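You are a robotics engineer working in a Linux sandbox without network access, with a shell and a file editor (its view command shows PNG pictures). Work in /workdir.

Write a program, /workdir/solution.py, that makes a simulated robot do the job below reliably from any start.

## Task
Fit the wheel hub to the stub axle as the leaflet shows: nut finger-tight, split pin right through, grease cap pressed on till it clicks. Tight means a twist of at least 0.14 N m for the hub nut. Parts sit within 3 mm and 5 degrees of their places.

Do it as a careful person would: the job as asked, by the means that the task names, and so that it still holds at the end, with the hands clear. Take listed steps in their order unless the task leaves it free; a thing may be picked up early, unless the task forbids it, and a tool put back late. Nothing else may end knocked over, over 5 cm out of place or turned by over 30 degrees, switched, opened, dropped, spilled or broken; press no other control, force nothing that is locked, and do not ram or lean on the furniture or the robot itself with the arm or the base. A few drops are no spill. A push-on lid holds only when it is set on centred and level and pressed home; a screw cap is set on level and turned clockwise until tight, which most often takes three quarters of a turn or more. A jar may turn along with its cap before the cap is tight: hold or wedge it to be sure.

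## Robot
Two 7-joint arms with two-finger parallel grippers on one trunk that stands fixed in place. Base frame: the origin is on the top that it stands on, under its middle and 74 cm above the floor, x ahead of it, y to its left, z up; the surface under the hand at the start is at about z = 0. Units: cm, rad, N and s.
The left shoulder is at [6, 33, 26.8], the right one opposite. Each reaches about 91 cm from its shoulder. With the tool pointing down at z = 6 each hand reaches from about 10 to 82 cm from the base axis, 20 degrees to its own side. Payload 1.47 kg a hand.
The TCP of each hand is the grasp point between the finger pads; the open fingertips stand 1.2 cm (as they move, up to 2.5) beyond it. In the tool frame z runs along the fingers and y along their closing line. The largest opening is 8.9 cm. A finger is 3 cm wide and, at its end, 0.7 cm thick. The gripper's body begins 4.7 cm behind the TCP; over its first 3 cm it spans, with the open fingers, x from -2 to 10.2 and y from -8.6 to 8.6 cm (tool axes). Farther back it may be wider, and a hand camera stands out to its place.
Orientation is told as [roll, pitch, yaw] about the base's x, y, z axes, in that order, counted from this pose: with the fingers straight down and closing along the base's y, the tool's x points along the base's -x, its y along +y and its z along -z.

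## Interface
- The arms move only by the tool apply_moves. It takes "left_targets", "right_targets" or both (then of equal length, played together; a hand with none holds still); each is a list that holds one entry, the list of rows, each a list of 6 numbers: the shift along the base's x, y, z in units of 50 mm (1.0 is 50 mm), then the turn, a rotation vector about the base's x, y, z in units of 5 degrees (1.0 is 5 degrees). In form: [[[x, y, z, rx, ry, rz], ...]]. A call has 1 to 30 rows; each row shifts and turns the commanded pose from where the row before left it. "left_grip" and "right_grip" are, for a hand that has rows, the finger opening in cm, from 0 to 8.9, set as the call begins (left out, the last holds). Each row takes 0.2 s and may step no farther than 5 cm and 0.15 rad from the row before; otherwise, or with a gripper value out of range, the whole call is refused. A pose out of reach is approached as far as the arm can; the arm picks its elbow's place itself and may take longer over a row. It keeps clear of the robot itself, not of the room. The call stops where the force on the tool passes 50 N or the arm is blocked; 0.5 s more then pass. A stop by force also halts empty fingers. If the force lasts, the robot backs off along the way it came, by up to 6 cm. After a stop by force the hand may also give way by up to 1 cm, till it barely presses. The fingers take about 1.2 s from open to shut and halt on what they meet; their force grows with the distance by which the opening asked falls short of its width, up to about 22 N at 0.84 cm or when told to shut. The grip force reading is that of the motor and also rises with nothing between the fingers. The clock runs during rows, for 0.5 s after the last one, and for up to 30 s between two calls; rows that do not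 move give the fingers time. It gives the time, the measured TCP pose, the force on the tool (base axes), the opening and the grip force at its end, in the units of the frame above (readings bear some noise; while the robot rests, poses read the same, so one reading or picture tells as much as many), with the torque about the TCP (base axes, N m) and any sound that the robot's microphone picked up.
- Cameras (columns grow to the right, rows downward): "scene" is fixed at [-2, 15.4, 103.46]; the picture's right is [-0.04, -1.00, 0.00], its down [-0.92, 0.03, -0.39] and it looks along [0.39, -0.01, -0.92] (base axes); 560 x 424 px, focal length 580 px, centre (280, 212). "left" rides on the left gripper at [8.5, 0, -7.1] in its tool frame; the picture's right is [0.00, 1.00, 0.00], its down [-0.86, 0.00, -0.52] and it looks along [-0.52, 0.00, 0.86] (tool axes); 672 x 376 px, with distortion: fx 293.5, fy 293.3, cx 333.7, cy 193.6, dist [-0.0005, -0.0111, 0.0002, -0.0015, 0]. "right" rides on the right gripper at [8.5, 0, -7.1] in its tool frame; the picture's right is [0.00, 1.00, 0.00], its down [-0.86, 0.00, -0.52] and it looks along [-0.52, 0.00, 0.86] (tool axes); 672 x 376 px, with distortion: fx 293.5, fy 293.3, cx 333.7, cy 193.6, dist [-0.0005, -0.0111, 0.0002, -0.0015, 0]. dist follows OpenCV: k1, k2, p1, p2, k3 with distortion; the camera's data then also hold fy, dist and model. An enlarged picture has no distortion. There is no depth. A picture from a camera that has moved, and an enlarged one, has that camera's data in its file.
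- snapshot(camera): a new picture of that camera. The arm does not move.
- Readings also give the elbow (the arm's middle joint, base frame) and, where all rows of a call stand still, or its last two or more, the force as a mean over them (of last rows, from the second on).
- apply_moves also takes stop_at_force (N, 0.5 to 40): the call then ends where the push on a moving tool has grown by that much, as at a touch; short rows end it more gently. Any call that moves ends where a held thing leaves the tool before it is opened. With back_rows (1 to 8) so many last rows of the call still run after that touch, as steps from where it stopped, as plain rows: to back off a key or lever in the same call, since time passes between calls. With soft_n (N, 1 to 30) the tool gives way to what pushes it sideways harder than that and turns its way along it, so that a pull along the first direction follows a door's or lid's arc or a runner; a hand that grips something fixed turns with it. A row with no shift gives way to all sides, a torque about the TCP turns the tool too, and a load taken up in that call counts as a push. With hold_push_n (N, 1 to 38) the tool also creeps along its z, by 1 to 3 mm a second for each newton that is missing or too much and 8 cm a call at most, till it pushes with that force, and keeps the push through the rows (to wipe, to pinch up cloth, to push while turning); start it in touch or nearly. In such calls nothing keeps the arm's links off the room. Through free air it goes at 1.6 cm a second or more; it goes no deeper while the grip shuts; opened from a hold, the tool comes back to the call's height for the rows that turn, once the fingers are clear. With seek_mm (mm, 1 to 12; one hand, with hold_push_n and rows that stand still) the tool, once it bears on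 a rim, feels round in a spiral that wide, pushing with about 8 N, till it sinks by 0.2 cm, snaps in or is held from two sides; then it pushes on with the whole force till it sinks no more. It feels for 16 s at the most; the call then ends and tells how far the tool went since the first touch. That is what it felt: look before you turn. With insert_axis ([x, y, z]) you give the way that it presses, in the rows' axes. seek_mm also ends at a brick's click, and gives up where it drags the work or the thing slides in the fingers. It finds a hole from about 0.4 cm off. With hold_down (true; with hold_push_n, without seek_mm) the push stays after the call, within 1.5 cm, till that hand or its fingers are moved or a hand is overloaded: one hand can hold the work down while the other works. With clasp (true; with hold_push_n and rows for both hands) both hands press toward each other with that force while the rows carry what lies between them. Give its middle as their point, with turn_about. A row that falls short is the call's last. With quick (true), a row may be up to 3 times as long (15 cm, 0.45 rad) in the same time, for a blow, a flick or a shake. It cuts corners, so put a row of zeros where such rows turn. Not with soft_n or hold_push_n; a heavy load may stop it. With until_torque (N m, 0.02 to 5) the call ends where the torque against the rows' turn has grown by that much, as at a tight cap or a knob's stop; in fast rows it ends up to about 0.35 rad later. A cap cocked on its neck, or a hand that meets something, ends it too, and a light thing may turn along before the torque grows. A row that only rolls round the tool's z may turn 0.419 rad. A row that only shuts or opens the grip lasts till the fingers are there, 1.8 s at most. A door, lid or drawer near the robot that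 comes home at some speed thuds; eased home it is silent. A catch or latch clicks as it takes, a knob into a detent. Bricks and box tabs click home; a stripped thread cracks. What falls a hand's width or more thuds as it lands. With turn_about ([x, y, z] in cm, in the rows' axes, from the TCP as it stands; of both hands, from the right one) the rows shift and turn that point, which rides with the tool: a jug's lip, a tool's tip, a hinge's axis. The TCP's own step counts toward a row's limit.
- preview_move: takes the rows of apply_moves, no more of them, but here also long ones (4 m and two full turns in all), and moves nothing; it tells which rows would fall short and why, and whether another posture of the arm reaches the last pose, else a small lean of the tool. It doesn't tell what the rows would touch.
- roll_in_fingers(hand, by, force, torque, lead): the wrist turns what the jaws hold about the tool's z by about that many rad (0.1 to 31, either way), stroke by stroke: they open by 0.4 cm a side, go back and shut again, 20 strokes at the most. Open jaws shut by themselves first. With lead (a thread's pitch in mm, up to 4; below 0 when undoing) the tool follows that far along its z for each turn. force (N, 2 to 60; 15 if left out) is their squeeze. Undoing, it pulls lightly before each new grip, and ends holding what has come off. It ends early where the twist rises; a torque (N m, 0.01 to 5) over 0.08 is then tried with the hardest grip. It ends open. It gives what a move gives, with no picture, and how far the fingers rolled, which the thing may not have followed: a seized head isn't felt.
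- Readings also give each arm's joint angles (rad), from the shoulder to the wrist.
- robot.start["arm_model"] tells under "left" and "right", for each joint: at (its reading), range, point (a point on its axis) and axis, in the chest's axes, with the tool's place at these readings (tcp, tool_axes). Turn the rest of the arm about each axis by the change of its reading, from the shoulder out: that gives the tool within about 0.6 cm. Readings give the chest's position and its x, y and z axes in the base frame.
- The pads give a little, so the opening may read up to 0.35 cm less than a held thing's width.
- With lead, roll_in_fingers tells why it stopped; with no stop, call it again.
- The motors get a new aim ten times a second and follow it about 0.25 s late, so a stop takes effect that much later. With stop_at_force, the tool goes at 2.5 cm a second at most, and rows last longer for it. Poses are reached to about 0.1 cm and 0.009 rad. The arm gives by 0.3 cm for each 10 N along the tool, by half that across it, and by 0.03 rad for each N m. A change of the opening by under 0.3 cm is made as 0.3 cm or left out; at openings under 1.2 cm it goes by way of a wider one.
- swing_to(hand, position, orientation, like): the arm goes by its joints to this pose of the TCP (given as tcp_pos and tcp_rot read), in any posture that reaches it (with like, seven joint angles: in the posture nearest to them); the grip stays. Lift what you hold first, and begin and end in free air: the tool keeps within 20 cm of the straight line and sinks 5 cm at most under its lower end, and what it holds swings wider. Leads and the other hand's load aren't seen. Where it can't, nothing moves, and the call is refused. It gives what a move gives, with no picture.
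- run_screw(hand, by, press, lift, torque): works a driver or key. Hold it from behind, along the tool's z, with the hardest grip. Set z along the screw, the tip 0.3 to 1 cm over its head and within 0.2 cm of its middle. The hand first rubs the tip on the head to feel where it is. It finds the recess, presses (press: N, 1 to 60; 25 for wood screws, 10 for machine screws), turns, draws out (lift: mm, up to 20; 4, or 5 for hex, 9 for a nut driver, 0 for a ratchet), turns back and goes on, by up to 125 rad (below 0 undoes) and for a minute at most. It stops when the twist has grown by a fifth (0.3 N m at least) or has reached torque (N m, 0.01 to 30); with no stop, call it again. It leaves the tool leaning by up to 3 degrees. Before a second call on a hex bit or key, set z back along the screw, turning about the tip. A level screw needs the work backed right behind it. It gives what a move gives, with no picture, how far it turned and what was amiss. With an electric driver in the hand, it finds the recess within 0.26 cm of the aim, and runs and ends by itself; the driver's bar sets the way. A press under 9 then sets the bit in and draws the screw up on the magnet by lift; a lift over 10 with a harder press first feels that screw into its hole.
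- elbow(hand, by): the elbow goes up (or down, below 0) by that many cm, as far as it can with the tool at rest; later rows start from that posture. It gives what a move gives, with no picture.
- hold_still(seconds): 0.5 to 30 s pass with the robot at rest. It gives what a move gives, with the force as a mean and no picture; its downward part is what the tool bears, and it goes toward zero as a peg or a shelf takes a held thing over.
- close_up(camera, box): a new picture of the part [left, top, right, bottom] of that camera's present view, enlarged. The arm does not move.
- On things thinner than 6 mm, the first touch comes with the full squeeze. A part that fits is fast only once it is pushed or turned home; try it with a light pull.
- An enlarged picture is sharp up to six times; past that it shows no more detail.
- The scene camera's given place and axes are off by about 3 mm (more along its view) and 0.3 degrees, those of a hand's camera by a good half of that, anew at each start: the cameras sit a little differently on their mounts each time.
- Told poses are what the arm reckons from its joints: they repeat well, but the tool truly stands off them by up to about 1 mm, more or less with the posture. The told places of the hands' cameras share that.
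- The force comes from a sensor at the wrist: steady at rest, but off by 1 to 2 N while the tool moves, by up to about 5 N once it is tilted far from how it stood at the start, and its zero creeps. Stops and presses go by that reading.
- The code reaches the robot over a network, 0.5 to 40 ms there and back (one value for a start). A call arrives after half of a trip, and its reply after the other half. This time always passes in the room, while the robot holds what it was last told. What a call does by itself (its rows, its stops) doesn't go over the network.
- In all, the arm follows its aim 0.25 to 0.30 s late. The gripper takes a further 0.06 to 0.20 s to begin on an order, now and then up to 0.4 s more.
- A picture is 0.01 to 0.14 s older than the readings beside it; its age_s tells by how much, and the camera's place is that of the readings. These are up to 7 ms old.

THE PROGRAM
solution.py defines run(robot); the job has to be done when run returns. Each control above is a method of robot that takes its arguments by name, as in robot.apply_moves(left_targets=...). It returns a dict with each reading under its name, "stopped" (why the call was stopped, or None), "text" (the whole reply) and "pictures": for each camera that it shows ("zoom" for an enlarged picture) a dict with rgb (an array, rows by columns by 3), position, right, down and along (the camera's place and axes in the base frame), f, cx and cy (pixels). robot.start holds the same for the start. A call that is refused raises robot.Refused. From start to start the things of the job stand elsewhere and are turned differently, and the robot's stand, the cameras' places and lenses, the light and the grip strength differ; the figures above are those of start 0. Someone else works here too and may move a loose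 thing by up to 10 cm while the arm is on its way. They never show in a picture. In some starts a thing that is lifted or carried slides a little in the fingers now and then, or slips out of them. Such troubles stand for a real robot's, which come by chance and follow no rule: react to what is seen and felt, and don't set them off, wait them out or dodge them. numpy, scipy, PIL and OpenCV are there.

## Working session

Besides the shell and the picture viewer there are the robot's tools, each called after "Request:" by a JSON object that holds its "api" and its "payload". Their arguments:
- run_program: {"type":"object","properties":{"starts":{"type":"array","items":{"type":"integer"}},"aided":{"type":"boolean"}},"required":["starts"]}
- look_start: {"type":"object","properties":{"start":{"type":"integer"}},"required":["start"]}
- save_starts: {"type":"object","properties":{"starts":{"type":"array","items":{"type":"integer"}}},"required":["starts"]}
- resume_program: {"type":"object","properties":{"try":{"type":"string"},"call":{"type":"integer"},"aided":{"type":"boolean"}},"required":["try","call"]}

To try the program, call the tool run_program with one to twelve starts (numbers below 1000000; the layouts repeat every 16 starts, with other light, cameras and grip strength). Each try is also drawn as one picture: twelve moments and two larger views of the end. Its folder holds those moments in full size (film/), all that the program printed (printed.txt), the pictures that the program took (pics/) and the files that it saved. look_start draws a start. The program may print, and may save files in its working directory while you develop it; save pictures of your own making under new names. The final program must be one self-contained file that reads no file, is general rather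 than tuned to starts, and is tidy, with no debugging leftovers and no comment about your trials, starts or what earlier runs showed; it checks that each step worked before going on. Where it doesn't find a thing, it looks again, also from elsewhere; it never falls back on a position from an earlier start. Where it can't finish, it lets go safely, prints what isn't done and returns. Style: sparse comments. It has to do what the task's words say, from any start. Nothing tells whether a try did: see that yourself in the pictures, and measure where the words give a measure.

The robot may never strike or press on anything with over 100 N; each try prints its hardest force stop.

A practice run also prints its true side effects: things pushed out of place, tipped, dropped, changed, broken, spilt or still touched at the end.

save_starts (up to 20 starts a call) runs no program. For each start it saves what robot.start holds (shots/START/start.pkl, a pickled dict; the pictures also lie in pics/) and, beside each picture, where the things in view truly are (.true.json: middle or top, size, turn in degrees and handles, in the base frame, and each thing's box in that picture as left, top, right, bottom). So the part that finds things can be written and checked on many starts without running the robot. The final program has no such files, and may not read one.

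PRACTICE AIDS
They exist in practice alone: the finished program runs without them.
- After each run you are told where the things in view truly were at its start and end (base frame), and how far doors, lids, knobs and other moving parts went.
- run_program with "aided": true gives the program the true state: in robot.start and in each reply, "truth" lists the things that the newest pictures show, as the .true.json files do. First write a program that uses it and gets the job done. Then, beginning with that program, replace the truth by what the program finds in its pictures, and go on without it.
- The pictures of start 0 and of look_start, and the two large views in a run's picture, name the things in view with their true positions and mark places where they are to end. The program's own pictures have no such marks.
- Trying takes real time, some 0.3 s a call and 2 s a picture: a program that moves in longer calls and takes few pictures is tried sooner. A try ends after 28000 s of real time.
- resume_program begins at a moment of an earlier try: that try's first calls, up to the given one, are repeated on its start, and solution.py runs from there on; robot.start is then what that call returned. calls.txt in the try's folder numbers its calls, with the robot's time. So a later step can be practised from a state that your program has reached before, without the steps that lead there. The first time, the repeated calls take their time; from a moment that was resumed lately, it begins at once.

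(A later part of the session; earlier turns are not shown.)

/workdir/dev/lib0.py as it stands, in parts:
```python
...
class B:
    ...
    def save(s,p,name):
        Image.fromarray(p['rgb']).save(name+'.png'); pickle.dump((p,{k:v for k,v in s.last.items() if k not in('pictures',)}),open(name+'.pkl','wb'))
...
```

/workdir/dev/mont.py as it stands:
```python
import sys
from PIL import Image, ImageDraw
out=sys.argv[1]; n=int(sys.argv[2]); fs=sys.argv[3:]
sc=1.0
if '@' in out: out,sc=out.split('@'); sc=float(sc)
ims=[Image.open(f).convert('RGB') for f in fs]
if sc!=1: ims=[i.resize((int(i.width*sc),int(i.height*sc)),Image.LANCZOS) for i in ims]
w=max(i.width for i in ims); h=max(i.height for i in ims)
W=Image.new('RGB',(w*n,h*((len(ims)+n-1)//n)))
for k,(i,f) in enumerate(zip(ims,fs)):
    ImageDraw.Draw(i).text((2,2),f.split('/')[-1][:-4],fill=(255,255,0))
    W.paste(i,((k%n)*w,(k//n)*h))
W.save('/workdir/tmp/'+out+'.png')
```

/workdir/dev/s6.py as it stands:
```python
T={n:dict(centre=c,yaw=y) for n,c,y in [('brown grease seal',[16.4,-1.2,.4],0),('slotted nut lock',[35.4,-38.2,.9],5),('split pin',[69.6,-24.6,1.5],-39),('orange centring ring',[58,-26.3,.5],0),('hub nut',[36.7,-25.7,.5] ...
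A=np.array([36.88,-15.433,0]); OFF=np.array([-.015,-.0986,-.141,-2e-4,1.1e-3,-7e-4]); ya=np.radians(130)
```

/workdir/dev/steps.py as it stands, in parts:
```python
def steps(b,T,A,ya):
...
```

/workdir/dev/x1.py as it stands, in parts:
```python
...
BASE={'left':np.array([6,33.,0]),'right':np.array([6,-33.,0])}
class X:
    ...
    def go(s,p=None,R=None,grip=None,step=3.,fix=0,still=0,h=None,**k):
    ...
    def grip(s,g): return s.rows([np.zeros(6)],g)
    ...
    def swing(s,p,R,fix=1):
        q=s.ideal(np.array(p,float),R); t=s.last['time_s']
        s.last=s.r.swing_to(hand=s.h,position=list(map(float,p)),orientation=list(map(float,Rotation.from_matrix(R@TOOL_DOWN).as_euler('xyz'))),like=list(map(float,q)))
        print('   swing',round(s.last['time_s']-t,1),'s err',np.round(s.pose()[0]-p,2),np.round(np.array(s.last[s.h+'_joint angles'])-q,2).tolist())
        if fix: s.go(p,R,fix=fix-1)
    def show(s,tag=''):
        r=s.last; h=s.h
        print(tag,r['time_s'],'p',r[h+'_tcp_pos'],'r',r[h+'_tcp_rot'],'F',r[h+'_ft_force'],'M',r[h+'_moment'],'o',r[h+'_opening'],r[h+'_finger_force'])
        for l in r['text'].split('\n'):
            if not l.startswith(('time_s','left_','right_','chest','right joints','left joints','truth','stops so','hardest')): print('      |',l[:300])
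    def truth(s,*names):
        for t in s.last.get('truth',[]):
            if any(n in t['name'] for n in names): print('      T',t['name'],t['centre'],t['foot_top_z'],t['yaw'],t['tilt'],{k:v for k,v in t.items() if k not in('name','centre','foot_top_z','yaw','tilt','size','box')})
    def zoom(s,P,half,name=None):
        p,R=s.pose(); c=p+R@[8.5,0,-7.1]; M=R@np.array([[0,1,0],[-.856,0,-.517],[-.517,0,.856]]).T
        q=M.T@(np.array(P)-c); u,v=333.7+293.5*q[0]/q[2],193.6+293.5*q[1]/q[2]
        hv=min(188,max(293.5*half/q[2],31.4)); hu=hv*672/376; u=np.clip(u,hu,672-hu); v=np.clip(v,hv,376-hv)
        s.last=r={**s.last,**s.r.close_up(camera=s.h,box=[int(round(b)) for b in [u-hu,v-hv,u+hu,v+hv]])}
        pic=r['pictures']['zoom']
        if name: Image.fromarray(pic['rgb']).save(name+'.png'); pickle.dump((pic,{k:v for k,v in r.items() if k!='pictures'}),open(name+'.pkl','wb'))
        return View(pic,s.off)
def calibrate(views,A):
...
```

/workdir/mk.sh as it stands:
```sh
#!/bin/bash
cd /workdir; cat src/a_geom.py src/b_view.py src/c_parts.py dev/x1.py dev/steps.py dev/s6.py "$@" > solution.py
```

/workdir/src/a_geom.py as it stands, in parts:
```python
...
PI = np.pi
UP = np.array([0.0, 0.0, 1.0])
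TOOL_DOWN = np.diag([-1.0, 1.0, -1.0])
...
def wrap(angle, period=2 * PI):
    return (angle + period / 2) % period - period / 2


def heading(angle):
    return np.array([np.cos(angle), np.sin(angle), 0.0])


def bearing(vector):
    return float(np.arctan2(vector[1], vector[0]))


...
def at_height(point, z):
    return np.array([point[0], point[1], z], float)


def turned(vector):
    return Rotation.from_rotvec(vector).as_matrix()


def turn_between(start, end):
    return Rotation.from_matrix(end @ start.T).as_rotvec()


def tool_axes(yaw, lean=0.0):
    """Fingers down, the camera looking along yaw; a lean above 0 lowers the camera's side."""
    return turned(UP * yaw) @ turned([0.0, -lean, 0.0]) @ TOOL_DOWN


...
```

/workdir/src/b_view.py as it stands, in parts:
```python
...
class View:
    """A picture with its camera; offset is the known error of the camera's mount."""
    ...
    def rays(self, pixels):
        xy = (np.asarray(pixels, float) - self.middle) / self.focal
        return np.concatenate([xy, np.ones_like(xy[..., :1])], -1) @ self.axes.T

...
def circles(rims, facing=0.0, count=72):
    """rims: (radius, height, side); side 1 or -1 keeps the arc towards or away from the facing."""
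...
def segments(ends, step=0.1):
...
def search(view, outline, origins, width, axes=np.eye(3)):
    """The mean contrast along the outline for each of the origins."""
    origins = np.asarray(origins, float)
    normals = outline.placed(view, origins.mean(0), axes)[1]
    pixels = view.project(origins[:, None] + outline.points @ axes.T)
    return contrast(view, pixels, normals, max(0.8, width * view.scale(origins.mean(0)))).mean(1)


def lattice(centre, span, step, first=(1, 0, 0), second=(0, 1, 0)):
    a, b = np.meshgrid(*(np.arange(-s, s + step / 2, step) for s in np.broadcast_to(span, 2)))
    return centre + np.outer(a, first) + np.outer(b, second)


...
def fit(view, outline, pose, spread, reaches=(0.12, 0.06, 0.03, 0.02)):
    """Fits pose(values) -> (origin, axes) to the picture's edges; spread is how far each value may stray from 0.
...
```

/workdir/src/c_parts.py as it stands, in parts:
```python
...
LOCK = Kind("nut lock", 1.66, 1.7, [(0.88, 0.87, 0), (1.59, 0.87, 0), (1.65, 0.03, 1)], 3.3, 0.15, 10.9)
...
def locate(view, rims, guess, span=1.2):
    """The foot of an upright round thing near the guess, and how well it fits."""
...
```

```bash
cd /workdir && cat > tmp/base.py <<'E'
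import sys,pickle,glob
for f in ['src/a_geom.py','src/b_view.py','src/c_parts.py']: exec(open('/workdir/'+f).read())
np.set_printoptions(precision=3,suppress=True,linewidth=160)
def load(f,off=np.zeros(6)):
    pic,r=pickle.load(open(f,'rb')); return View(pic,off),r
def pose(r,h='right'): return np.array(r[h+'_tcp_pos']),Rotation.from_euler('xyz',r[h+'_tcp_rot']).as_matrix()@TOOL_DOWN
E
cat > tmp/t1.py <<'E'
exec(open('/workdir/tmp/base.py').read())
A=np.array([36.88,-15.433,0]); OFF=np.array([-.015,-.0986,-.141,-2e-4,1.1e-3,-7e-4])
for f in ['runs/011_start6/nut1.pkl','runs/011_start6/nut2.pkl']+[f'runs/012_start6/nut{i}.pkl' for i in range(5)]:
    v,r=load(f,OFF); p,R=pose(r)
    P,q=locate(v,[(0.7,13.1,0)],A,.4)
    print(f,p,r['right_tcp_rot'],P,round(q,2), 'in tool',R.T@(P+UP*13.1-p), R.T@(v.told_place-p))
E
python3 tmp/t1.py; grep -A14 "axle" runs/008_start6/printed.txt | head -30; cd runs/012_start6;  python3 /workdir/dev/mont.py m 2 nut0.png nut1.png nut2.png nut4.png
```

```text
runs/011_start6/nut1.pkl [ 36.81 -15.63  15.29] [-0.002, 0.0, -1.916] [ 36.904 -15.503  -0.005] 0.59 in tool [0.151 0.05  2.195] [ 8.608  0.046 -7.12 ]
runs/011_start6/nut2.pkl [ 36.83 -15.62  15.32] [-0.008, 0.002, -1.913] [ 36.896 -15.505  -0.008] 0.6 in tool [0.126 0.041 2.228] [ 8.635  0.035 -7.143]
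runs/012_start6/nut0.pkl [ 36.84 -15.4   15.5 ] [-0.005, 0.002, 2.274] [ 37.22  -15.834   0.003] 0.31 in tool [0.572 0.003 2.398] [ 8.471 -0.129 -7.123]
runs/012_start6/nut1.pkl [ 36.8  -15.62  14.09] [-0.009, -0.007, 2.279] [ 36.877 -15.514  -0.028] 0.83 in tool [-0.023 -0.119  1.02 ] [ 8.463 -0.134 -7.118]
runs/012_start6/nut2.pkl [ 36.83 -15.65  13.34] [0.007, -0.017, 0.161] [ 36.895 -15.613  -0.023] 0.7 in tool [-0.066  0.024  0.265] [ 8.406  0.077 -7.104]
runs/012_start6/nut3.pkl [ 36.79 -15.6   13.32] [0.0, 0.017, 2.799] [ 36.893 -15.524  -0.043] 0.96 in tool [ 0.067 -0.106  0.265] [ 8.53  -0.121 -7.126]
runs/012_start6/nut4.pkl [ 36.85 -15.63  13.32] [-0.016, 0.0, 1.286] [ 36.923 -15.528  -0.039] 0.89 in tool [-0.119 -0.037  0.26 ] [ 8.382 -0.026 -7.141]
```

View /workdir/tmp/m.png

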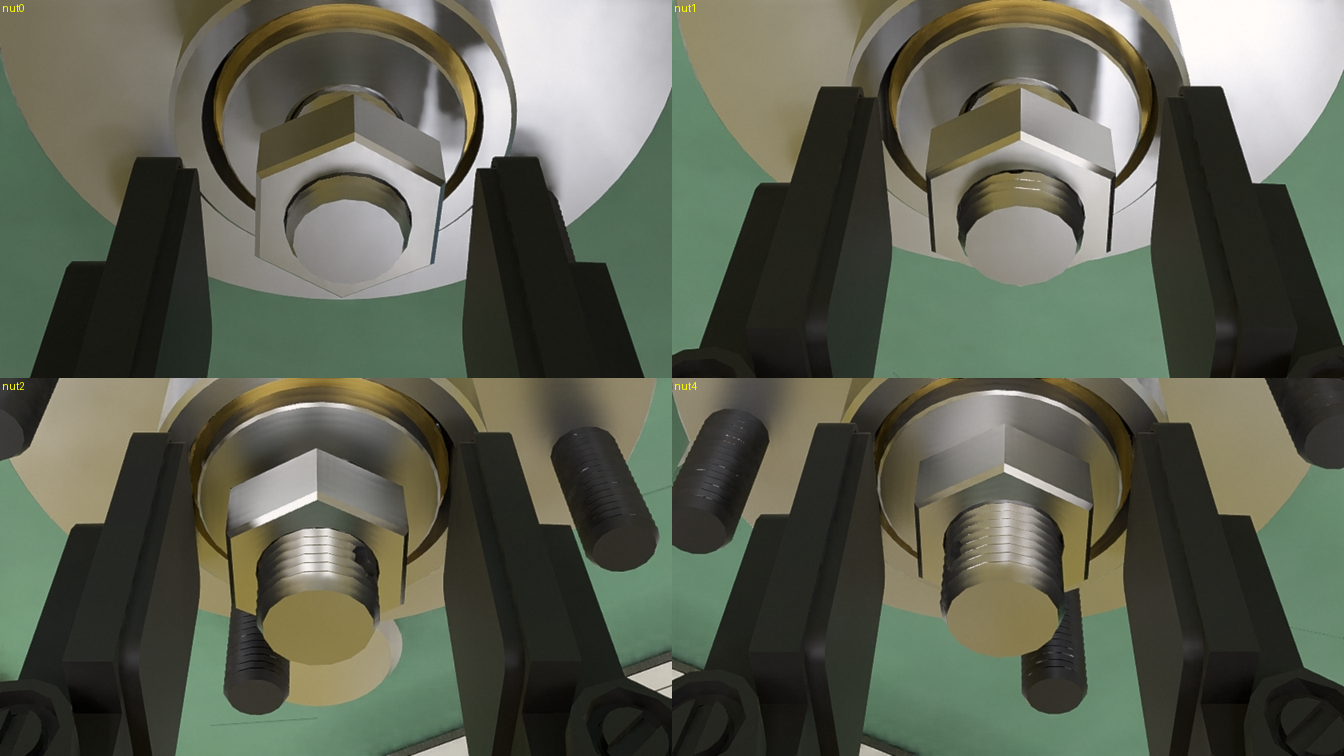

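```bash
cd /workdir && cat > tmp/t2.py <<'E'
exec(open('/workdir/tmp/base.py').read())
M=np.array([[0,1,0],[-.856,0,-.517],[-.517,0,.856]]).T
for f in sorted(glob.glob('runs/009_start6/*.pkl'))[:14]+sorted(glob.glob('runs/011_start6/*.pkl'))[:5]+sorted(glob.glob('runs/003_start0/*.pkl'))[:8]:
    try: v,r=load(f)
    except Exception as e: print(f,e); continue
    for h in ('right','left'):
        if h+'_tcp_pos' not in r: continue
        p,R=pose(r,h); d=v.told_place-p-R@[8.5,0,-7.1]
        if np.linalg.norm(d)<2: print(f[5:],h,p,r[h+'_tcp_rot'],'d',d,'ax',v.told_axes[:,0]@R)
for s in range(8):
    r=pickle.load(open(f'shots/{s}/start.pkl','rb'))
    for h in ('right','left'):
        v=View(r['pictures'][h]); p,R=pose(r,h); print(s,h,p,r[h+'_tcp_rot'],v.told_place-p-R@[8.5,0,-7.1], turn_between(R@M,v.told_axes))
E
python3 tmp/t2.py
```

```text
009_start6/bearin_down.pkl right [ 36.97 -15.5   11.68] [0.002, 0.004, 2.262] d [0.069 0.118 0.026] ax [-0.001  1.     0.   ]
009_start6/bearin_grip.pkl right [ 26.09 -20.6    3.4 ] [-0.004, 0.0, -2.59] d [0.096 0.11  0.02 ] ax [-0.001  1.    -0.   ]
009_start6/bearin_look.pkl right [ 25.92 -20.82   9.34] [-0.002, -0.007, -2.587] d [0.054 0.11  0.01 ] ax [ 0.     1.    -0.001]
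009_start6/bearin_over.pkl right [ 37.01 -15.42  17.04] [0.003, -0.004, 2.264] d [0.074 0.106 0.024] ax [-0.001  1.    -0.001]
009_start6/bearin_put.pkl right [ 36.89 -15.5   19.05] [-0.005, -0.001, 2.271] d [0.065 0.108 0.039] ax [-0.001  1.     0.   ]
runs/009_start6/cal.pkl only integers, slices (`:`), ellipsis (`...`), numpy.newaxis (`None`) and integer or boolean arrays are valid indices
009_start6/cal0.pkl right [ 34.98 -13.9   17.99] [0.0, 0.0, 2.105] d [0.052 0.116 0.03 ] ax [-0.001  1.    -0.   ]
009_start6/cal1.pkl right [ 36.05 -14.04  23.05] [-0.002, 0.0, 2.116] d [0.074 0.135 0.03 ] ax [-0.002  1.     0.001]
009_start6/cal2.pkl right [ 35.58 -16.1   17.98] [0.005, 0.002, -2.606] d [0.091 0.159 0.023] ax [-0.001  1.    -0.   ]
009_start6/cal3.pkl right [ 37.6  -16.56  17.95] [-0.003, -0.002, -1.028] d [0.05  0.109 0.037] ax [-0.002  1.    -0.   ]
009_start6/cal4.pkl right [ 37.56 -16.57  23.08] [0.002, -0.002, -1.038] d [ 0.097  0.093 -0.003] ax [-0.002  1.    -0.   ]
009_start6/cal5.pkl right [ 38.35 -15.43  17.99] [-0.007, 0.005, -0.087] d [ 0.098  0.135 -0.012] ax [-0.001  1.    -0.   ]
009_start6/grease_down.pkl right [ 36.9  -15.56   8.5 ] [-0.002, 0.002, 2.269] d [0.076 0.109 0.033] ax [-0.001  1.    -0.001]
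009_start6/grease_grip.pkl right [17.41 -0.96  2.66] [-0.002, 0.003, -1.902] d [0.059 0.097 0.055] ax [-0.002  1.    -0.001]
011_start6/hub nu_grip.pkl right [ 36.79 -25.56   2.7 ] [-0.004, 0.009, 1.92] d [0.04  0.136 0.014] ax [-0.002  1.    -0.   ]
011_start6/hub nu_look.pkl right [ 36.69 -25.6    7.95] [0.003, 0.002, 1.92] d [0.077 0.096 0.023] ax [-0.002  1.     0.001]
011_start6/hub nu_over.pkl right [ 36.84 -15.5   16.3 ] [-0.005, 0.0, 2.274] d [0.08  0.137 0.04 ] ax [-0.     1.     0.001]
011_start6/nut0.pkl right [ 36.79 -15.51  15.49] [-0.005, 0.002, 2.274] d [0.08  0.116 0.043] ax [-0.001  1.     0.   ]
011_start6/nut1.pkl right [ 36.81 -15.63  15.29] [-0.002, 0.0, -1.916] d [0.08  0.086 0.02 ] ax [-0.002  1.    -0.001]
003_start0/axle0_0.pkl right [28.68 12.88 15.88] [0.0, 0.0, 0.0] d [0.   0.16 0.02] ax [0.001 1.    0.001]
003_start0/axle0_1.pkl right [28.68 12.88 15.88] [0.0, 0.0, 0.0] d [0.   0.16 0.02] ax [0.001 1.    0.001]
003_start0/axle1_0.pkl right [30.42  8.99 15.97] [0.002, -0.002, 0.798] d [0.024 0.166 0.017] ax [0.    1.    0.001]
003_start0/axle1_1.pkl right [30.42  8.99 15.97] [0.002, -0.002, 0.798] d [0.014 0.166 0.017] ax [0.    1.    0.001]
003_start0/axle2_0.pkl right [34.33  7.34 15.93] [-0.002, -0.002, 1.569] d [0.009 0.164 0.047] ax [-0.     1.     0.001]
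003_start0/axle2_1.pkl right [34.33  7.34 15.93] [-0.002, -0.002, 1.569] d [-0.001  0.174  0.047] ax [-0.     1.     0.001]
003_start0/axletop_0.pkl right [38.45 17.25 18.72] [-0.002, 0.295, 0.796] d [0.026 0.126 0.025] ax [-0.  1. -0.]
003_start0/axletop_1.pkl right [38.45 17.25 18.72] [-0.002, 0.295, 0.796] d [-0.054  0.116 -0.015] ax [0. 1. 0.]
0 right [38.79  5.28 36.39] [0.0, 0.0, 0.0] [0.02 0.15 0.05] [-0.001  0.     0.   ]
0 left [39.57 48.24 36.63] [0.0, 0.0, 0.002] [ 0.03  -0.023 -0.05 ] [-0.001 -0.    -0.001]
1 right [ 33.26 -50.61  36.65] [0.002, 0.002, -0.001] [ 0.126 -0.024  0.043] [-0.002 -0.001 -0.002]
1 left [31.87 -3.22 36.56] [0.0, 0.0, 0.0] [-0.04 -0.04 -0.05] [-0.     0.    -0.002]
2 right [ 32.95 -42.14  35.63] [0.0, 0.0, 0.0] [-0.13  0.06  0.03] [-0.    -0.    -0.001]
2 left [46.31 -0.51 37.3 ] [0.002, -0.002, 0.0] [ 0.054  0.014 -0.043] [-0.001  0.    -0.001]
3 right [46.31  0.38 36.82] [0.0, 0.0, -0.002] [-0.     0.173  0.02 ] [-0.  0. -0.]
3 left [41.74 51.06 37.04] [0.0, 0.0, 0.0] [ 0.05 -0.05 -0.07] [-0.001  0.001 -0.001]
4 right [ 36.08 -46.37  39.66] [0.0, 0.0, -0.002] [0.1   0.043 0.02 ] [ 0.    -0.    -0.001]
4 left [38.38 -7.65 36.46] [0.0, 0.0, -0.002] [-0.    -0.047 -0.07 ] [-0.     0.001  0.   ]
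5 right [46.2   2.6  32.66] [0.0, 0.0, 0.0] [-0.12 -0.13  0.04] [-0.001 -0.001 -0.002]
5 left [36.6  49.73 34.4 ] [0.0, 0.0, 0.0] [-0.01  0.11 -0.08] [-0.001 -0.001 -0.002]
6 right [ 34.46 -30.95  33.28] [0.005, -0.002, 0.0] [0.104 0.145 0.037] [ 0.    -0.    -0.001]
6 left [46.24 -2.45 32.28] [0.0, 0.0, 0.0] [ 0.02 -0.04 -0.06] [-0.    -0.001 -0.001]
7 right [ 42.71 -49.74  33.76] [0.002, 0.002, 0.0] [0.116 0.024 0.033] [0.    0.    0.001]
7 left [39.17 -0.64 40.38] [-0.002, -0.002, 0.0] [-0.036 -0.074 -0.083] [0.001 0.001 0.001]
```

```bash
cd /workdir && cat > tmp/t2.py <<'E'
exec(open('/workdir/tmp/base.py').read())
M=np.array([[0,1,0],[-.856,0,-.517],[-.517,0,.856]]).T
print(pickle.load(open('runs/009_start6/cal0.pkl','rb'))[0].keys(), {k:v for k,v in pickle.load(open('runs/009_start6/cal0.pkl','rb'))[0].items() if k!='rgb'})
Ms=[]
fs=[f for f in sorted(glob.glob('runs/009_start6/*.pkl'))+sorted(glob.glob('runs/011_start6/*.pkl')) if 'cal.pkl' not in f]
for f in fs:
    v,r=load(f); p,R=pose(r); Ms.append(R.T@v.told_axes)
M=Rotation.from_matrix(Ms).mean().as_matrix(); print(M)
for f in fs[:30]:
    v,r=load(f); p,R=pose(r); Rc=v.told_axes@M.T
    print(f[16:].ljust(18),p,round(r['right_tcp_rot'][2],1),'d',v.told_place-p-Rc@[8.5,0,-7.1],'rot',turn_between(R,Rc)*1000)
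E
python3 tmp/t2.py
```

```text
dict_keys(['position', 'right', 'down', 'along', 'f', 'cx', 'cy', 'age_s', 'rgb']) {'position': array([ 39.36, -21.1 ,  25.12]), 'right': array([-0.861, -0.508,  0.   ]), 'down': array([-0.435,  0.738,  0.516]), 'along': array([-0.263,  0.445, -0.856]), 'f': 726.3, 'cx': 335.5, 'cy': 287.1, 'age_s': 0.103}
[[-0.001 -0.856 -0.517]
 [ 1.    -0.001 -0.   ]
 [-0.    -0.517  0.856]]
bearin_down.pkl    [ 36.97 -15.5   11.68] 2.3 d [0.064 0.123 0.033] rot [0.874 0.309 0.35 ]
bearin_grip.pkl    [ 26.09 -20.6    3.4 ] -2.6 d [0.093 0.108 0.025] rot [-0.259  0.463  0.155]
bearin_look.pkl    [ 25.92 -20.82   9.34] -2.6 d [ 0.069  0.101 -0.   ] rot [-0.173 -1.395  0.996]
bearin_over.pkl    [ 37.01 -15.42  17.04] 2.3 d [0.074 0.095 0.013] rot [-1.571 -0.083  0.056]
bearin_put.pkl     [ 36.89 -15.5   19.05] 2.3 d [0.066 0.11  0.039] rot [ 0.233 -0.179  0.091]
cal0.pkl           [ 34.98 -13.9   17.99] 2.1 d [0.054 0.114 0.028] rot [-0.458  0.096 -0.374]
cal1.pkl           [ 36.05 -14.04  23.05] 2.1 d [0.088 0.141 0.027] rot [ 0.151 -0.919 -1.003]
cal2.pkl           [ 35.58 -16.1   17.98] -2.6 d [0.089 0.162 0.023] rot [ 0.087  0.048 -0.323]
cal3.pkl           [ 37.6  -16.56  17.95] -1.0 d [0.048 0.106 0.038] rot [ 0.061 -0.411 -0.601]
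cal4.pkl           [ 37.56 -16.57  23.08] -1.0 d [ 0.092  0.089 -0.002] rot [ 0.093 -0.404 -1.05 ]
cal5.pkl           [ 38.35 -15.43  17.99] -0.1 d [ 0.107  0.132 -0.002] rot [-0.005 -1.264 -0.38 ]
grease_down.pkl    [ 36.9  -15.56   8.5 ] 2.3 d [0.075 0.109 0.033] rot [-0.264  0.325 -0.283]
grease_grip.pkl    [17.41 -0.96  2.66] -1.9 d [0.055 0.091 0.062] rot [-1.049 -0.463 -0.924]
grease_look.pkl    [17.09 -1.19  7.7 ] -1.9 d [0.098 0.144 0.005] rot [-1.004 -1.062  0.064]
grease_over.pkl    [ 36.89 -15.59  16.23] 2.3 d [0.058 0.126 0.025] rot [ 0.697 -0.317 -0.23 ]
grease_put.pkl     [ 36.83 -15.46  19.02] 2.3 d [0.061 0.124 0.023] rot [-0.265  0.215  0.531]
large _down.pkl    [ 37.16 -15.52  15.6 ] 2.3 d [0.074 0.079 0.012] rot [ 0.073 -0.282  0.042]
large _grip.pkl    [ 44.44 -20.88   5.16] -2.4 d [0.064 0.118 0.01 ] rot [-0.473  0.    -0.156]
large _look.pkl    [ 44.07 -20.91   8.49] -2.5 d [0.081 0.118 0.022] rot [0.208 0.192 0.058]
large _over.pkl    [ 37.12 -15.49  18.65] 2.3 d [0.075 0.081 0.042] rot [ 0.148 -0.363 -0.103]
large _put.pkl     [ 36.87 -15.34  19.05] 2.3 d [0.114 0.095 0.042] rot [-0.053  1.864  0.771]
small _down.pkl    [ 36.97 -15.48  13.06] 2.3 d [0.078 0.098 0.016] rot [0.274 0.251 0.444]
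small _grip.pkl    [37.99  0.95  3.24] -2.3 d [0.09  0.119 0.017] rot [-0.035 -0.558  1.045]
small _look.pkl    [37.8   0.82  8.38] -2.3 d [0.058 0.135 0.042] rot [ 0.485 -0.402  0.688]
small _over.pkl    [ 36.96 -15.48  16.77] 2.3 d [0.105 0.103 0.026] rot [ 0.595 -1.09   0.148]
small _put.pkl     [ 36.83 -15.44  18.99] 2.3 d [0.09  0.123 0.013] rot [ 0.4   -0.553 -0.131]
thrust_down.pkl    [ 36.88 -15.58  15.22] 2.3 d [0.082 0.12  0.008] rot [-0.122 -0.448  0.598]
thrust_grip.pkl    [ 65.   -20.68   3.89] -2.2 d [0.087 0.123 0.055] rot [-0.488 -0.088  0.121]
thrust_look.pkl    [ 64.78 -20.65   8.72] -2.3 d [0.071 0.12  0.02 ] rot [-1.091 -0.059 -0.369]
thrust_over.pkl    [ 36.92 -15.55  16.14] 2.3 d [0.107 0.11  0.014] rot [-0.567 -0.616  0.737]
```

```bash
cd /workdir && ls runs/003_start0 runs/007_start13 | grep -v pkl | tr '\n' ' '
```

```text
runs/003_start0: axle0_0.png axle0_1.png axle1_0.png axle1_1.png axle2_0.png axle2_1.png axletop_0.png axletop_1.png calls.txt capside_0.png captop_0.png film film.png lockside_0.png locktop_0.png nutside_0.png nuttop_0.png pics pinside_0.png pintop_0.png printed.txt sealtop_0.png solution.py spacertop_0.png washerside_0.png washertop_0.png  runs/007_start13: calls.txt film film.png grip0.png grip1.png grip3.png grip5.png grip8.png hubside.png hubtop.png largeside.png largetop.png nutside.png nuttop.png parkleft.png pics printed.txt ringside.png ringtop.png sealside.png sealtop.png smallside.png smalltop.png solution.py spacerside.png spacertop.png 
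```

```bash
cd /workdir/runs && python3 ../dev/mont.py m 2 003_start0/pinside_0.png 003_start0/pintop_0.png 003_start0/lockside_0.png 003_start0/locktop_0.png 007_start13/grip0.png 007_start13/grip1.png
```

```text
(no output)
```

View /workdir/tmp/m.png

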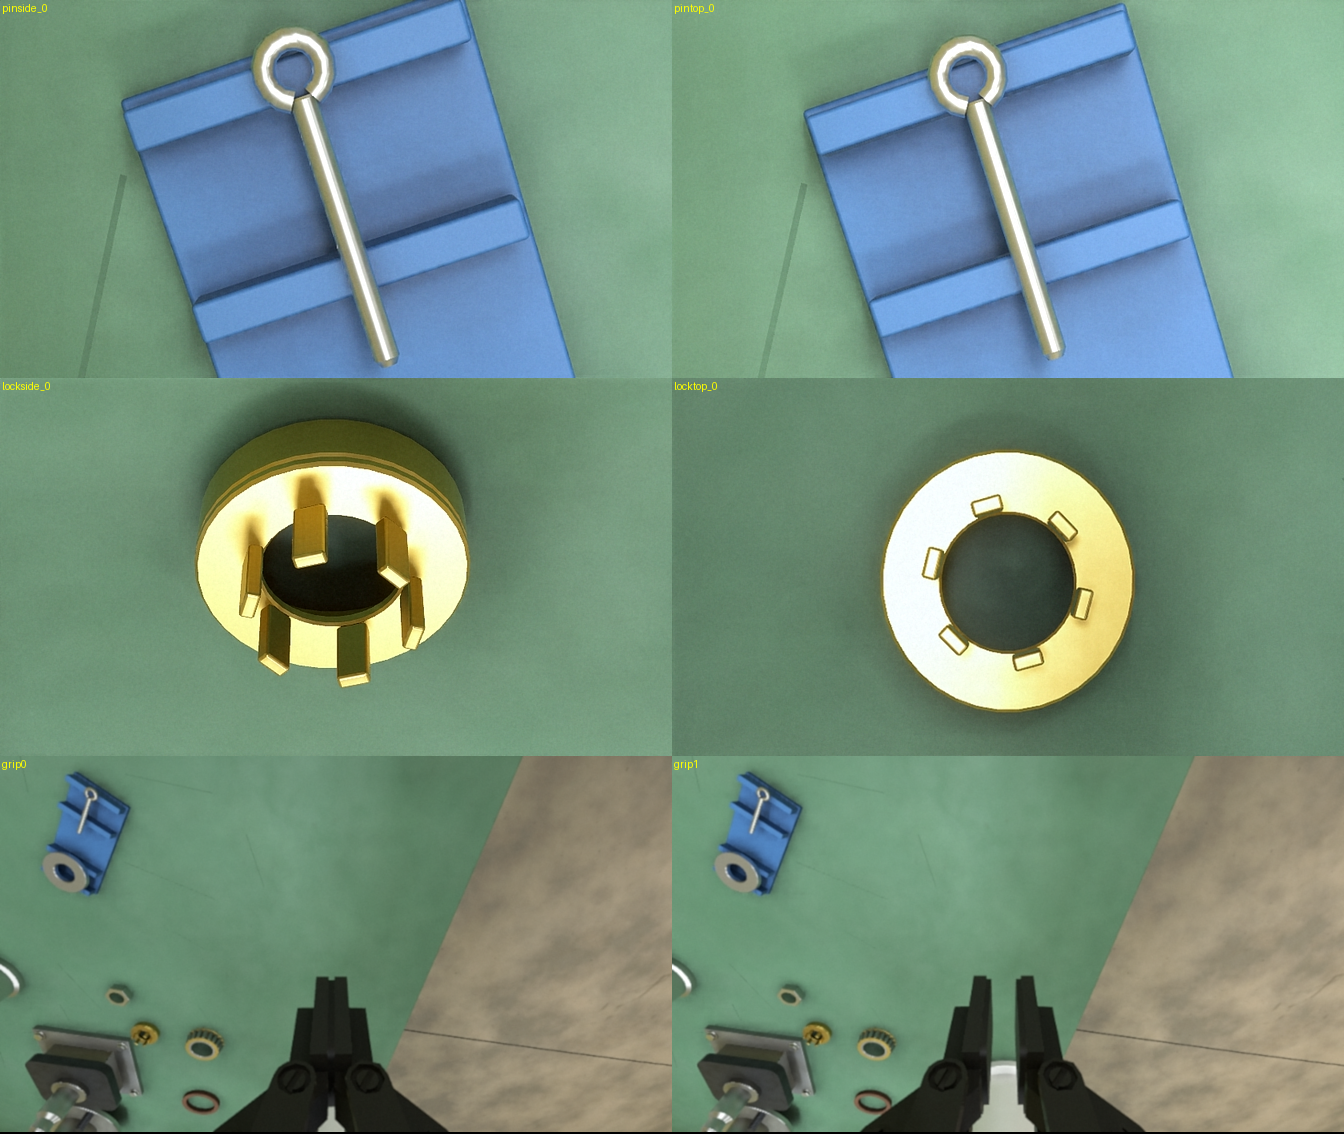

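```bash
cd /workdir && python3 -c "
from PIL import Image
i=Image.open('runs/011_start6/hub nu_grip.png'); i.crop((100,20,580,378)).resize((1440,1074),Image.LANCZOS).point(lambda v:int(255*(v/255)**.6)).save('tmp/m.png')"
```

```text
(no output)
```

View /workdir/tmp/m.png

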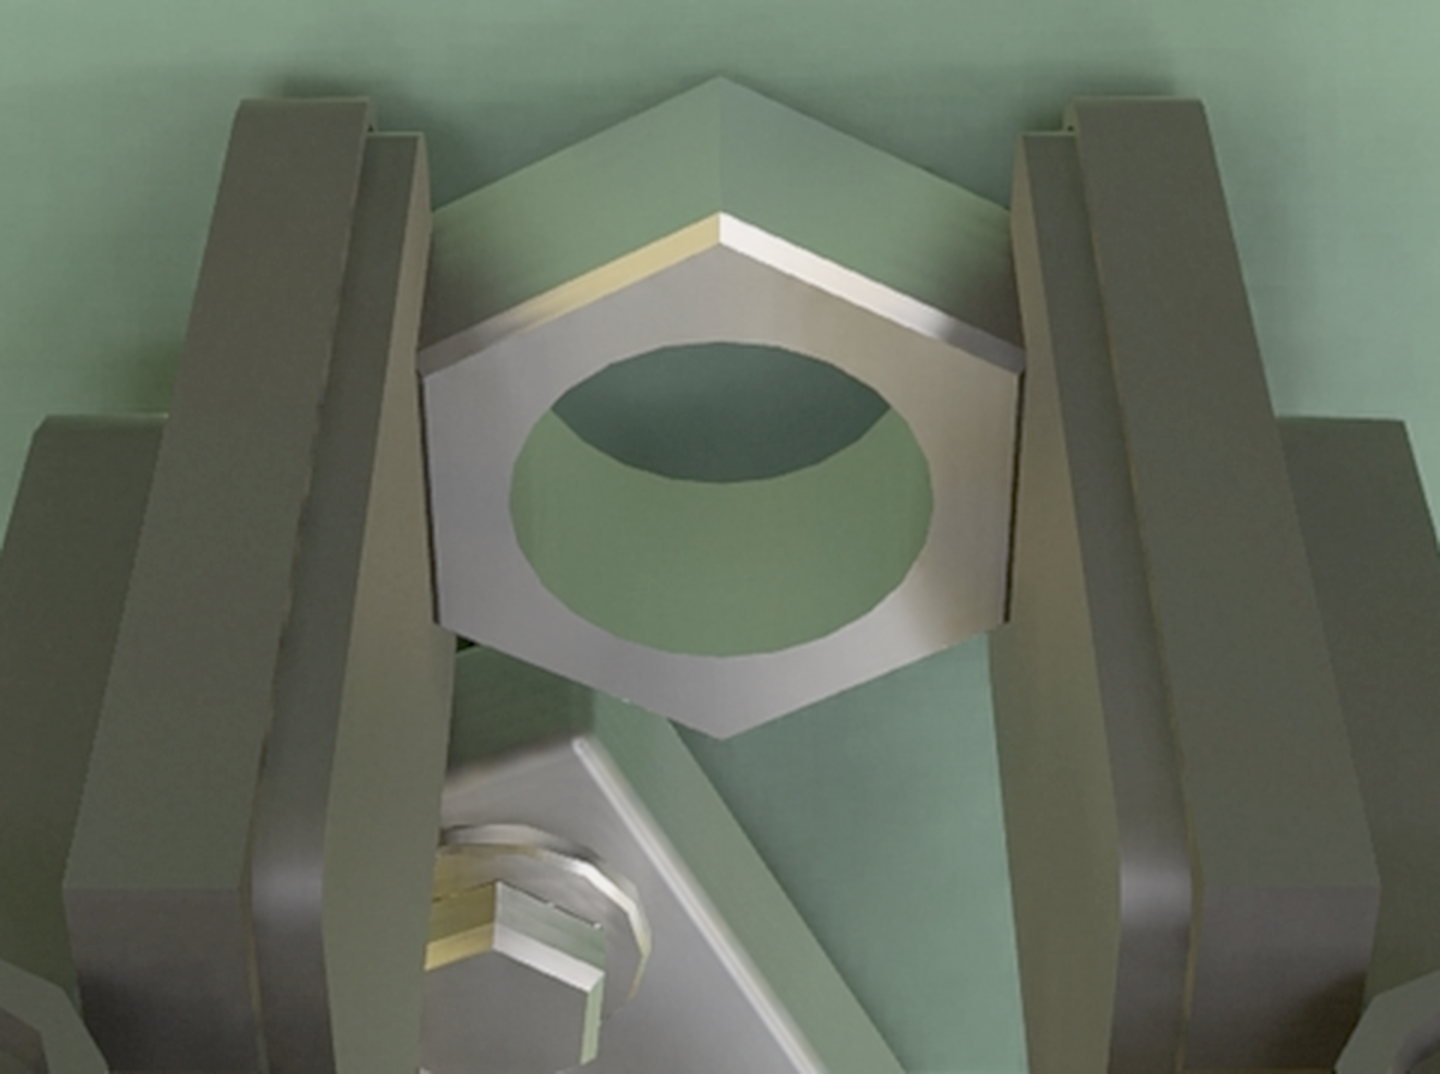

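```bash
cd /workdir && cat > tmp/t3.py <<'E'
exec(open('/workdir/tmp/base.py').read())
OFF=np.array([-.015,-.0986,-.141,-2e-4,1.1e-3,-7e-4])
v,r=load('runs/011_start6/hub nu_grip.pkl',OFF); p,R=pose(r); v.place=v.place-[.075,.115,.025]
def pair(a,b,w):
    ra,rb=[R.T@v.rays(np.array(q)/3+[100,20]-.5) for q in (a,b)]; c=R.T@(v.place-p)
    t=w/(rb[1]-ra[1]); print(c+ra*t,c+rb*t)
pair((418,133),(1024,133),2.4)
pair((432,210),(1011,210),2.4)
pair((418,352),(1024,352),2.4)
pair((325,880),(1120,880),2.4)
for w in (2.4+.4,2.4+.42,2.84): pair((370,98),(1072,98),w)
pair((240,100),(1202,100),2.4+1.4)
pair((65,888),(1380,888),2.4+1.5)
print(p)
E
python3 tmp/t3.py
```

```text
[ 1.224 -1.173  2.541] [1.223 1.227 2.539]
[ 0.606 -1.171  2.828] [0.605 1.229 2.826]
[ 0.482 -1.174  2.092] [0.481 1.226 2.09 ]
[ 1.054 -1.174 -0.932] [ 1.053  1.226 -0.934]
[ 1.291 -1.373  2.682] [1.29  1.427 2.68 ]
[ 1.239 -1.383  2.752] [1.238 1.437 2.751]
[ 1.186 -1.393  2.823] [1.185 1.447 2.821]
[ 1.355 -1.873  2.583] [1.354 1.927 2.581]
[ 1.168 -1.925 -1.053] [ 1.166  1.975 -1.056]
[ 36.79 -25.56   2.7 ]
```

```bash
cd /workdir && tail -3 runs/012_start6/calls.txt; python3 - <<'E'
s=open('dev/x1.py').read()
s=s.replace("        return View(pic,s.off)","        pic=dict(pic); pic['position']=pic['position']-D\n        return View(pic,s.off)")
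open('dev/x1.py','w').write(s)
s=open('dev/s6.py').read()
s=s.replace("A=np.array([36.88,-15.433,0])","D=np.array([.075,.115,.025]); A=np.array([36.805,-15.548,0])")
open('dev/s6.py','w').write(s)
E
cat > dev/m2.py <<'E'
def posts():
    ends=[]
    for k in range(6):
        r,t=heading(k*PI/3),heading(k*PI/3+PI/2)
        c=[r*a+t*b+UP*1.7 for a,b in ((.9,-.19),(1.09,-.19),(1.09,.19),(.9,.19))]
        ends+=list(zip(c,c[1:]+c[:1]))
    return segments(ends,.06)
POSTS=posts()
def angle_of(view,outline,foot,period,step=.03):
    angles=np.arange(0,period,step)
    sc=[search(view,outline,[foot],.025,turned(UP*a))[0] for a in angles]
    a=angles[np.argmax(sc)]
    v,q=fit(view,outline,lambda v:(foot+[v[1],v[2],v[3]],turned(UP*(a+v[0]))),[.1,.03,.03,.03],(.04,.02))
    return a+v[0],q,v[1:]
PIN=circles([(.5,0,0),(.25,0,0)],0,24)+segments([[(.55,s,0),(3.45,s,0)] for s in (-.15,.15)],.08)+segments([[(3.6,-.04,0),(3.6,.04,0)]],.02)
def find_pin(view,eye,yaw):
    best=max(((sc.max(),a,o[sc.argmax()]) for a in yaw+np.arange(-.2,.21,.04) for o in [lattice(eye,.6,.08)] for sc in [search(view,PIN,o,.05,turned(UP*a))]),key=lambda t:t[0])
    _,a,eye=best
    v,q=fit(view,PIN,lambda v:(eye+[v[0],v[1],0],turned(UP*(a+v[2]))),[1,1,.3],(.06,.03,.02))
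    return eye+[v[0],v[1],0],a+v[2],q
E
cat > dev/e7.py <<'E'
def run(robot):
    h='right'; b=X(robot,h); b.off=OFF
    pick,put=steps(b,T,A,ya)
    b.go(A+UP*19)
    name='slotted nut lock'; P=at_height(T[name]['centre'],0); yaw=bearing(P-BASE[h])+PI; R=tool_axes(yaw)
    b.swing(at_height(P,20),R,fix=0); b.go(at_height(P,8),R)
    v=b.zoom(P+UP,2.2,'lock0'); P,q=locate(v,LOCK.rims,P); a,q2,d=angle_of(v,POSTS,P,PI/3); print('lock',P,q,np.degrees(a),q2,d)
    yaw=yaw+wrap(a+PI/6-yaw,PI/3)
    rel=pick(LOCK,name,0,yaw); put(LOCK,name,rel,10.5)
    # pin
    c=np.array(T['split pin']['centre']); yaw=np.radians(141); eye=at_height(c,1.43)-1.55*heading(yaw); R=tool_axes(yaw)
    b.swing(at_height(eye,20),R,fix=0); b.go(at_height(eye+heading(yaw)*-1,7),R,grip=2.2)
    v=b.zoom(eye+1.5*heading(yaw),2.5,'pin0'); eye,yaw,q=find_pin(v,eye,yaw); print('pin',eye,np.degrees(yaw),q)
    R=tool_axes(yaw); G=eye-heading(yaw)*1.0
    b.go(at_height(G,4.6),R,fix=2); b.go(at_height(G,3.4),R,step=.15,stop_at_force=2); b.show('rib')
    b.zoom(eye+1.5*heading(yaw),2.5,'pin1'); b.truth('pin')
    b.grip(0); b.show('grip'); b.zoom(eye+1.5*heading(yaw),2.5,'pin2'); b.truth('pin')
    b.rel(UP*3); b.show('up'); b.zoom(eye+1.5*heading(yaw)+UP*3,2.5,'pin3'); b.truth('pin')
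E
./mk.sh dev/m2.py dev/e7.py
```

```text
162 354.9 s close_up
163 371.7 s roll_in_fingers
164 371.7 s close_up
```

Request:
{"api": "resume_program", "payload": {"try": "012_start6", "call": 164, "aided": true}}

```text
start 6: the program ran to its end; ended at 408 s after 33 calls; force stops 0; side effects: wh pin is still touched; picture: runs/013_start6/film.png
truly, at the start (base frame, cm): brown grease seal middle [17.1, -1.2, 0.4], turned 71.0 degrees; large taper bearing middle [44.1, -20.9, 0.8], turned -22.0 degrees; black bearing spacer middle [25.9, -20.8, 1.1], turned 67.0 degrees; wheel hub middle [30.1, -6.7, 2.7], turned -142.0 degrees; small taper bearing middle [37.8, 0.9, 0.7], turned 130.0 degrees; thrust washer middle [64.8, -20.6, 1.5], turned -39.0 degrees; slotted nut lock middle [35.4, -38.2, 0.9], turned 5.0 degrees; split pin middle [69.6, -24.6, 1.5], turned -39.0 degrees; orange centring ring middle [58.0, -26.3, 0.5], turned -162.0 degrees; hub nut middle [36.7, -25.7, 0.5], turned -160.0 degrees; grease cap middle [48.8, -13.5, 1.9], turned -60.0 degrees; leaflet middle [54.7, 10.0, 13.3], turned -50.0 degrees; ribbed parts rest middle [67.4, -22.7, 0.7], turned -39.0 degrees
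truly, at the end (base frame, cm): brown grease seal middle [16.4, -1.2, 0.4], turned 78.0 degrees; wheel hub middle [36.8, -15.5, 7.8], turned 129.0 degrees; small taper bearing middle [36.8, -15.5, 9.5], turned 155.0 degrees; thrust washer middle [36.8, -15.6, 10.4], turned -35.0 degrees; slotted nut lock middle [36.8, -15.5, 11.9], turned -50.0 degrees; split pin middle [69.6, -24.6, 4.4], turned -39.0 degrees; orange centring ring middle [58.0, -26.3, 0.5], turned -162.0 degrees; hub nut middle [36.8, -15.6, 11.2], turned 163.0 degrees; grease cap middle [48.8, -13.5, 1.9], turned -60.0 degrees; ribbed parts rest middle [67.4, -22.7, 0.7], turned -40.0 degrees; leaflet middle [54.7, 10.0, 13.3], turned -50.0 degrees
   swing 3.1 s err [ 0.02  0.05 -0.04] [0.02, 0.0, -0.02, 0.0, -0.01, -0.0, 0.01]
lock [ 3.53796642e+01 -3.82326348e+01  3.17857507e-03] 0.8116194605827332 34.88917419687009 0.5914691686630249 [-0.01438293 -0.00134768 -0.01519018]
   swing 1.5 s err [-0.02  0.04  0.01] [0.01, -0.01, -0.01, 0.01, -0.0, -0.01, 0.01]
slotted nut lock [ 3.5348e+01 -3.8239e+01 -1.2000e-02] 0.84 [35.4, -38.2, 0.9]
gripped 384.8 p [35.37, -38.22, 2.64] r [-0.002, -0.004, -3.056] F [0.9, -0.8, 0.9] M [0.07, 0.12, 0.01] o 3.28 28.3
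   swing 2.6 s err [-0.01  0.02 -0.05] [-0.01, -0.0, 0.02, 0.0, 0.0, -0.0, -0.0]
over 390.4 p [36.82, -15.53, 16.27] r [0.0, 0.002, 2.271] F [0.6, -0.4, -0.3] M [0.06, 0.11, 0.02] o 3.28 27.4
    err [-7.0000e-03  9.0000e-03  1.3618e+01]
      T slotted nut lock [36.8, -15.5, 14.4] [13.6, 15.3] -50.0 1 {}
down 392.9 p [36.86, -15.48, 13.68] r [0.0, 0.002, 2.271] F [0.3, -0.4, 0.8] M [0.04, 0.12, 0.02] o 3.28 27.8
      | stopped in row 8 (right hand): the force on the tool changed by as much as was asked; the commanded pose now lies on the row's line, as far along as the tool got
    foot [ 0.033  0.059 11.028]
      T slotted nut lock [36.8, -15.5, 11.9] [11.0, 12.7] -50.0 0 {}
   swing 2.4 s err [ 0.01 -0.03 -0.04] [0.01, 0.0, -0.02, -0.0, 0.01, 0.0, -0.01]
pin [ 70.76509279 -25.56137633   1.43      ] 140.5868806943727 0.7808055877685547
rib 405.0 p [71.53, -26.18, 4.15] r [0.0, 0.0, 2.452] F [0.7, -0.4, 0.6] M [0.07, 0.11, 0.01] o 2.2 0.1
      | stopped in row 6 (right hand): the force on the tool changed by as much as was asked; the commanded pose now lies on the row's line, as far along as the tool got
      T split pin [69.6, -24.5, 1.4] [1.3, 1.6] -40.0 0 {}
grip 406.5 p [71.52, -26.18, 4.15] r [0.0, 0.0, 2.452] F [0.5, -0.3, 0.3] M [0.07, 0.12, 0.01] o 0.96 28.0
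      T split pin [69.6, -24.6, 1.5] [1.3, 1.6] -39.0 0 {}
up 408.2 p [71.45, -26.23, 7.1] r [0.0, 0.0, 2.452] F [0.5, -0.1, -0.3] M [0.03, 0.09, 0.01] o 0.96 27.9
      T split pin [69.6, -24.6, 4.4] [4.2, 4.6] -39.0 0 {}
```

```bash
cd /workdir/runs/013_start6 && python3 ../../dev/mont.py m 2 slotte_over.png slotte_put.png pin0.png pin1.png pin2.png pin3.png; tail -12 calls.txt
```

```text
186 397.3 s swing_to
187 399.1 s apply_moves
188 399.1 s close_up
189 400.8 s apply_moves
190 401.7 s apply_moves
191 403.3 s apply_moves
192 405.0 s apply_moves
193 405.0 s close_up
194 406.5 s apply_moves
195 406.5 s close_up
196 408.2 s apply_moves
197 408.2 s close_upTraceback (most recent call last):
  File "/workdir/runs/013_start6/../../dev/mont.py", line 6, in <module>
    ims=[Image.open(f).convert('RGB') for f in fs]
         ~~~~~~~~~~^^^
    fp = builtins.open(filename, "rb")
FileNotFoundError: [Errno 2] No such file or directory: 'slotte_over.png'
```

View /workdir/tmp/m.png

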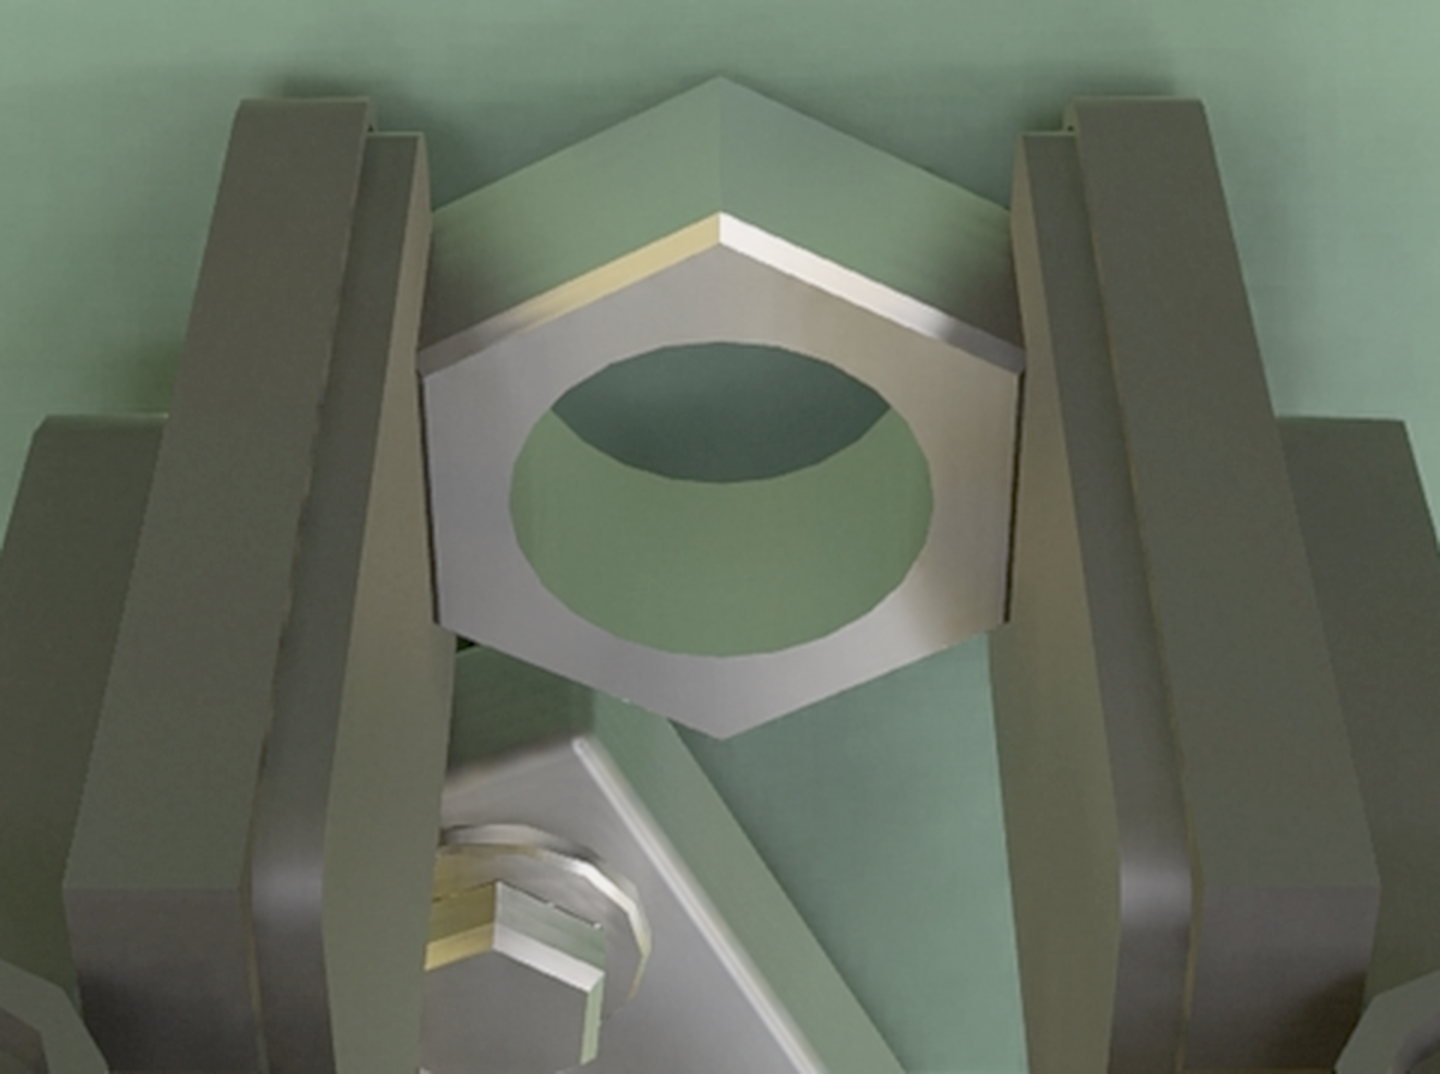

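```bash
cd /workdir/runs/013_start6 && python3 ../../dev/mont.py m 2 "nut lo_over.png" "nut lo_put.png" pin0.png pin1.png pin2.png pin3.png
```

```text
(no output)
```

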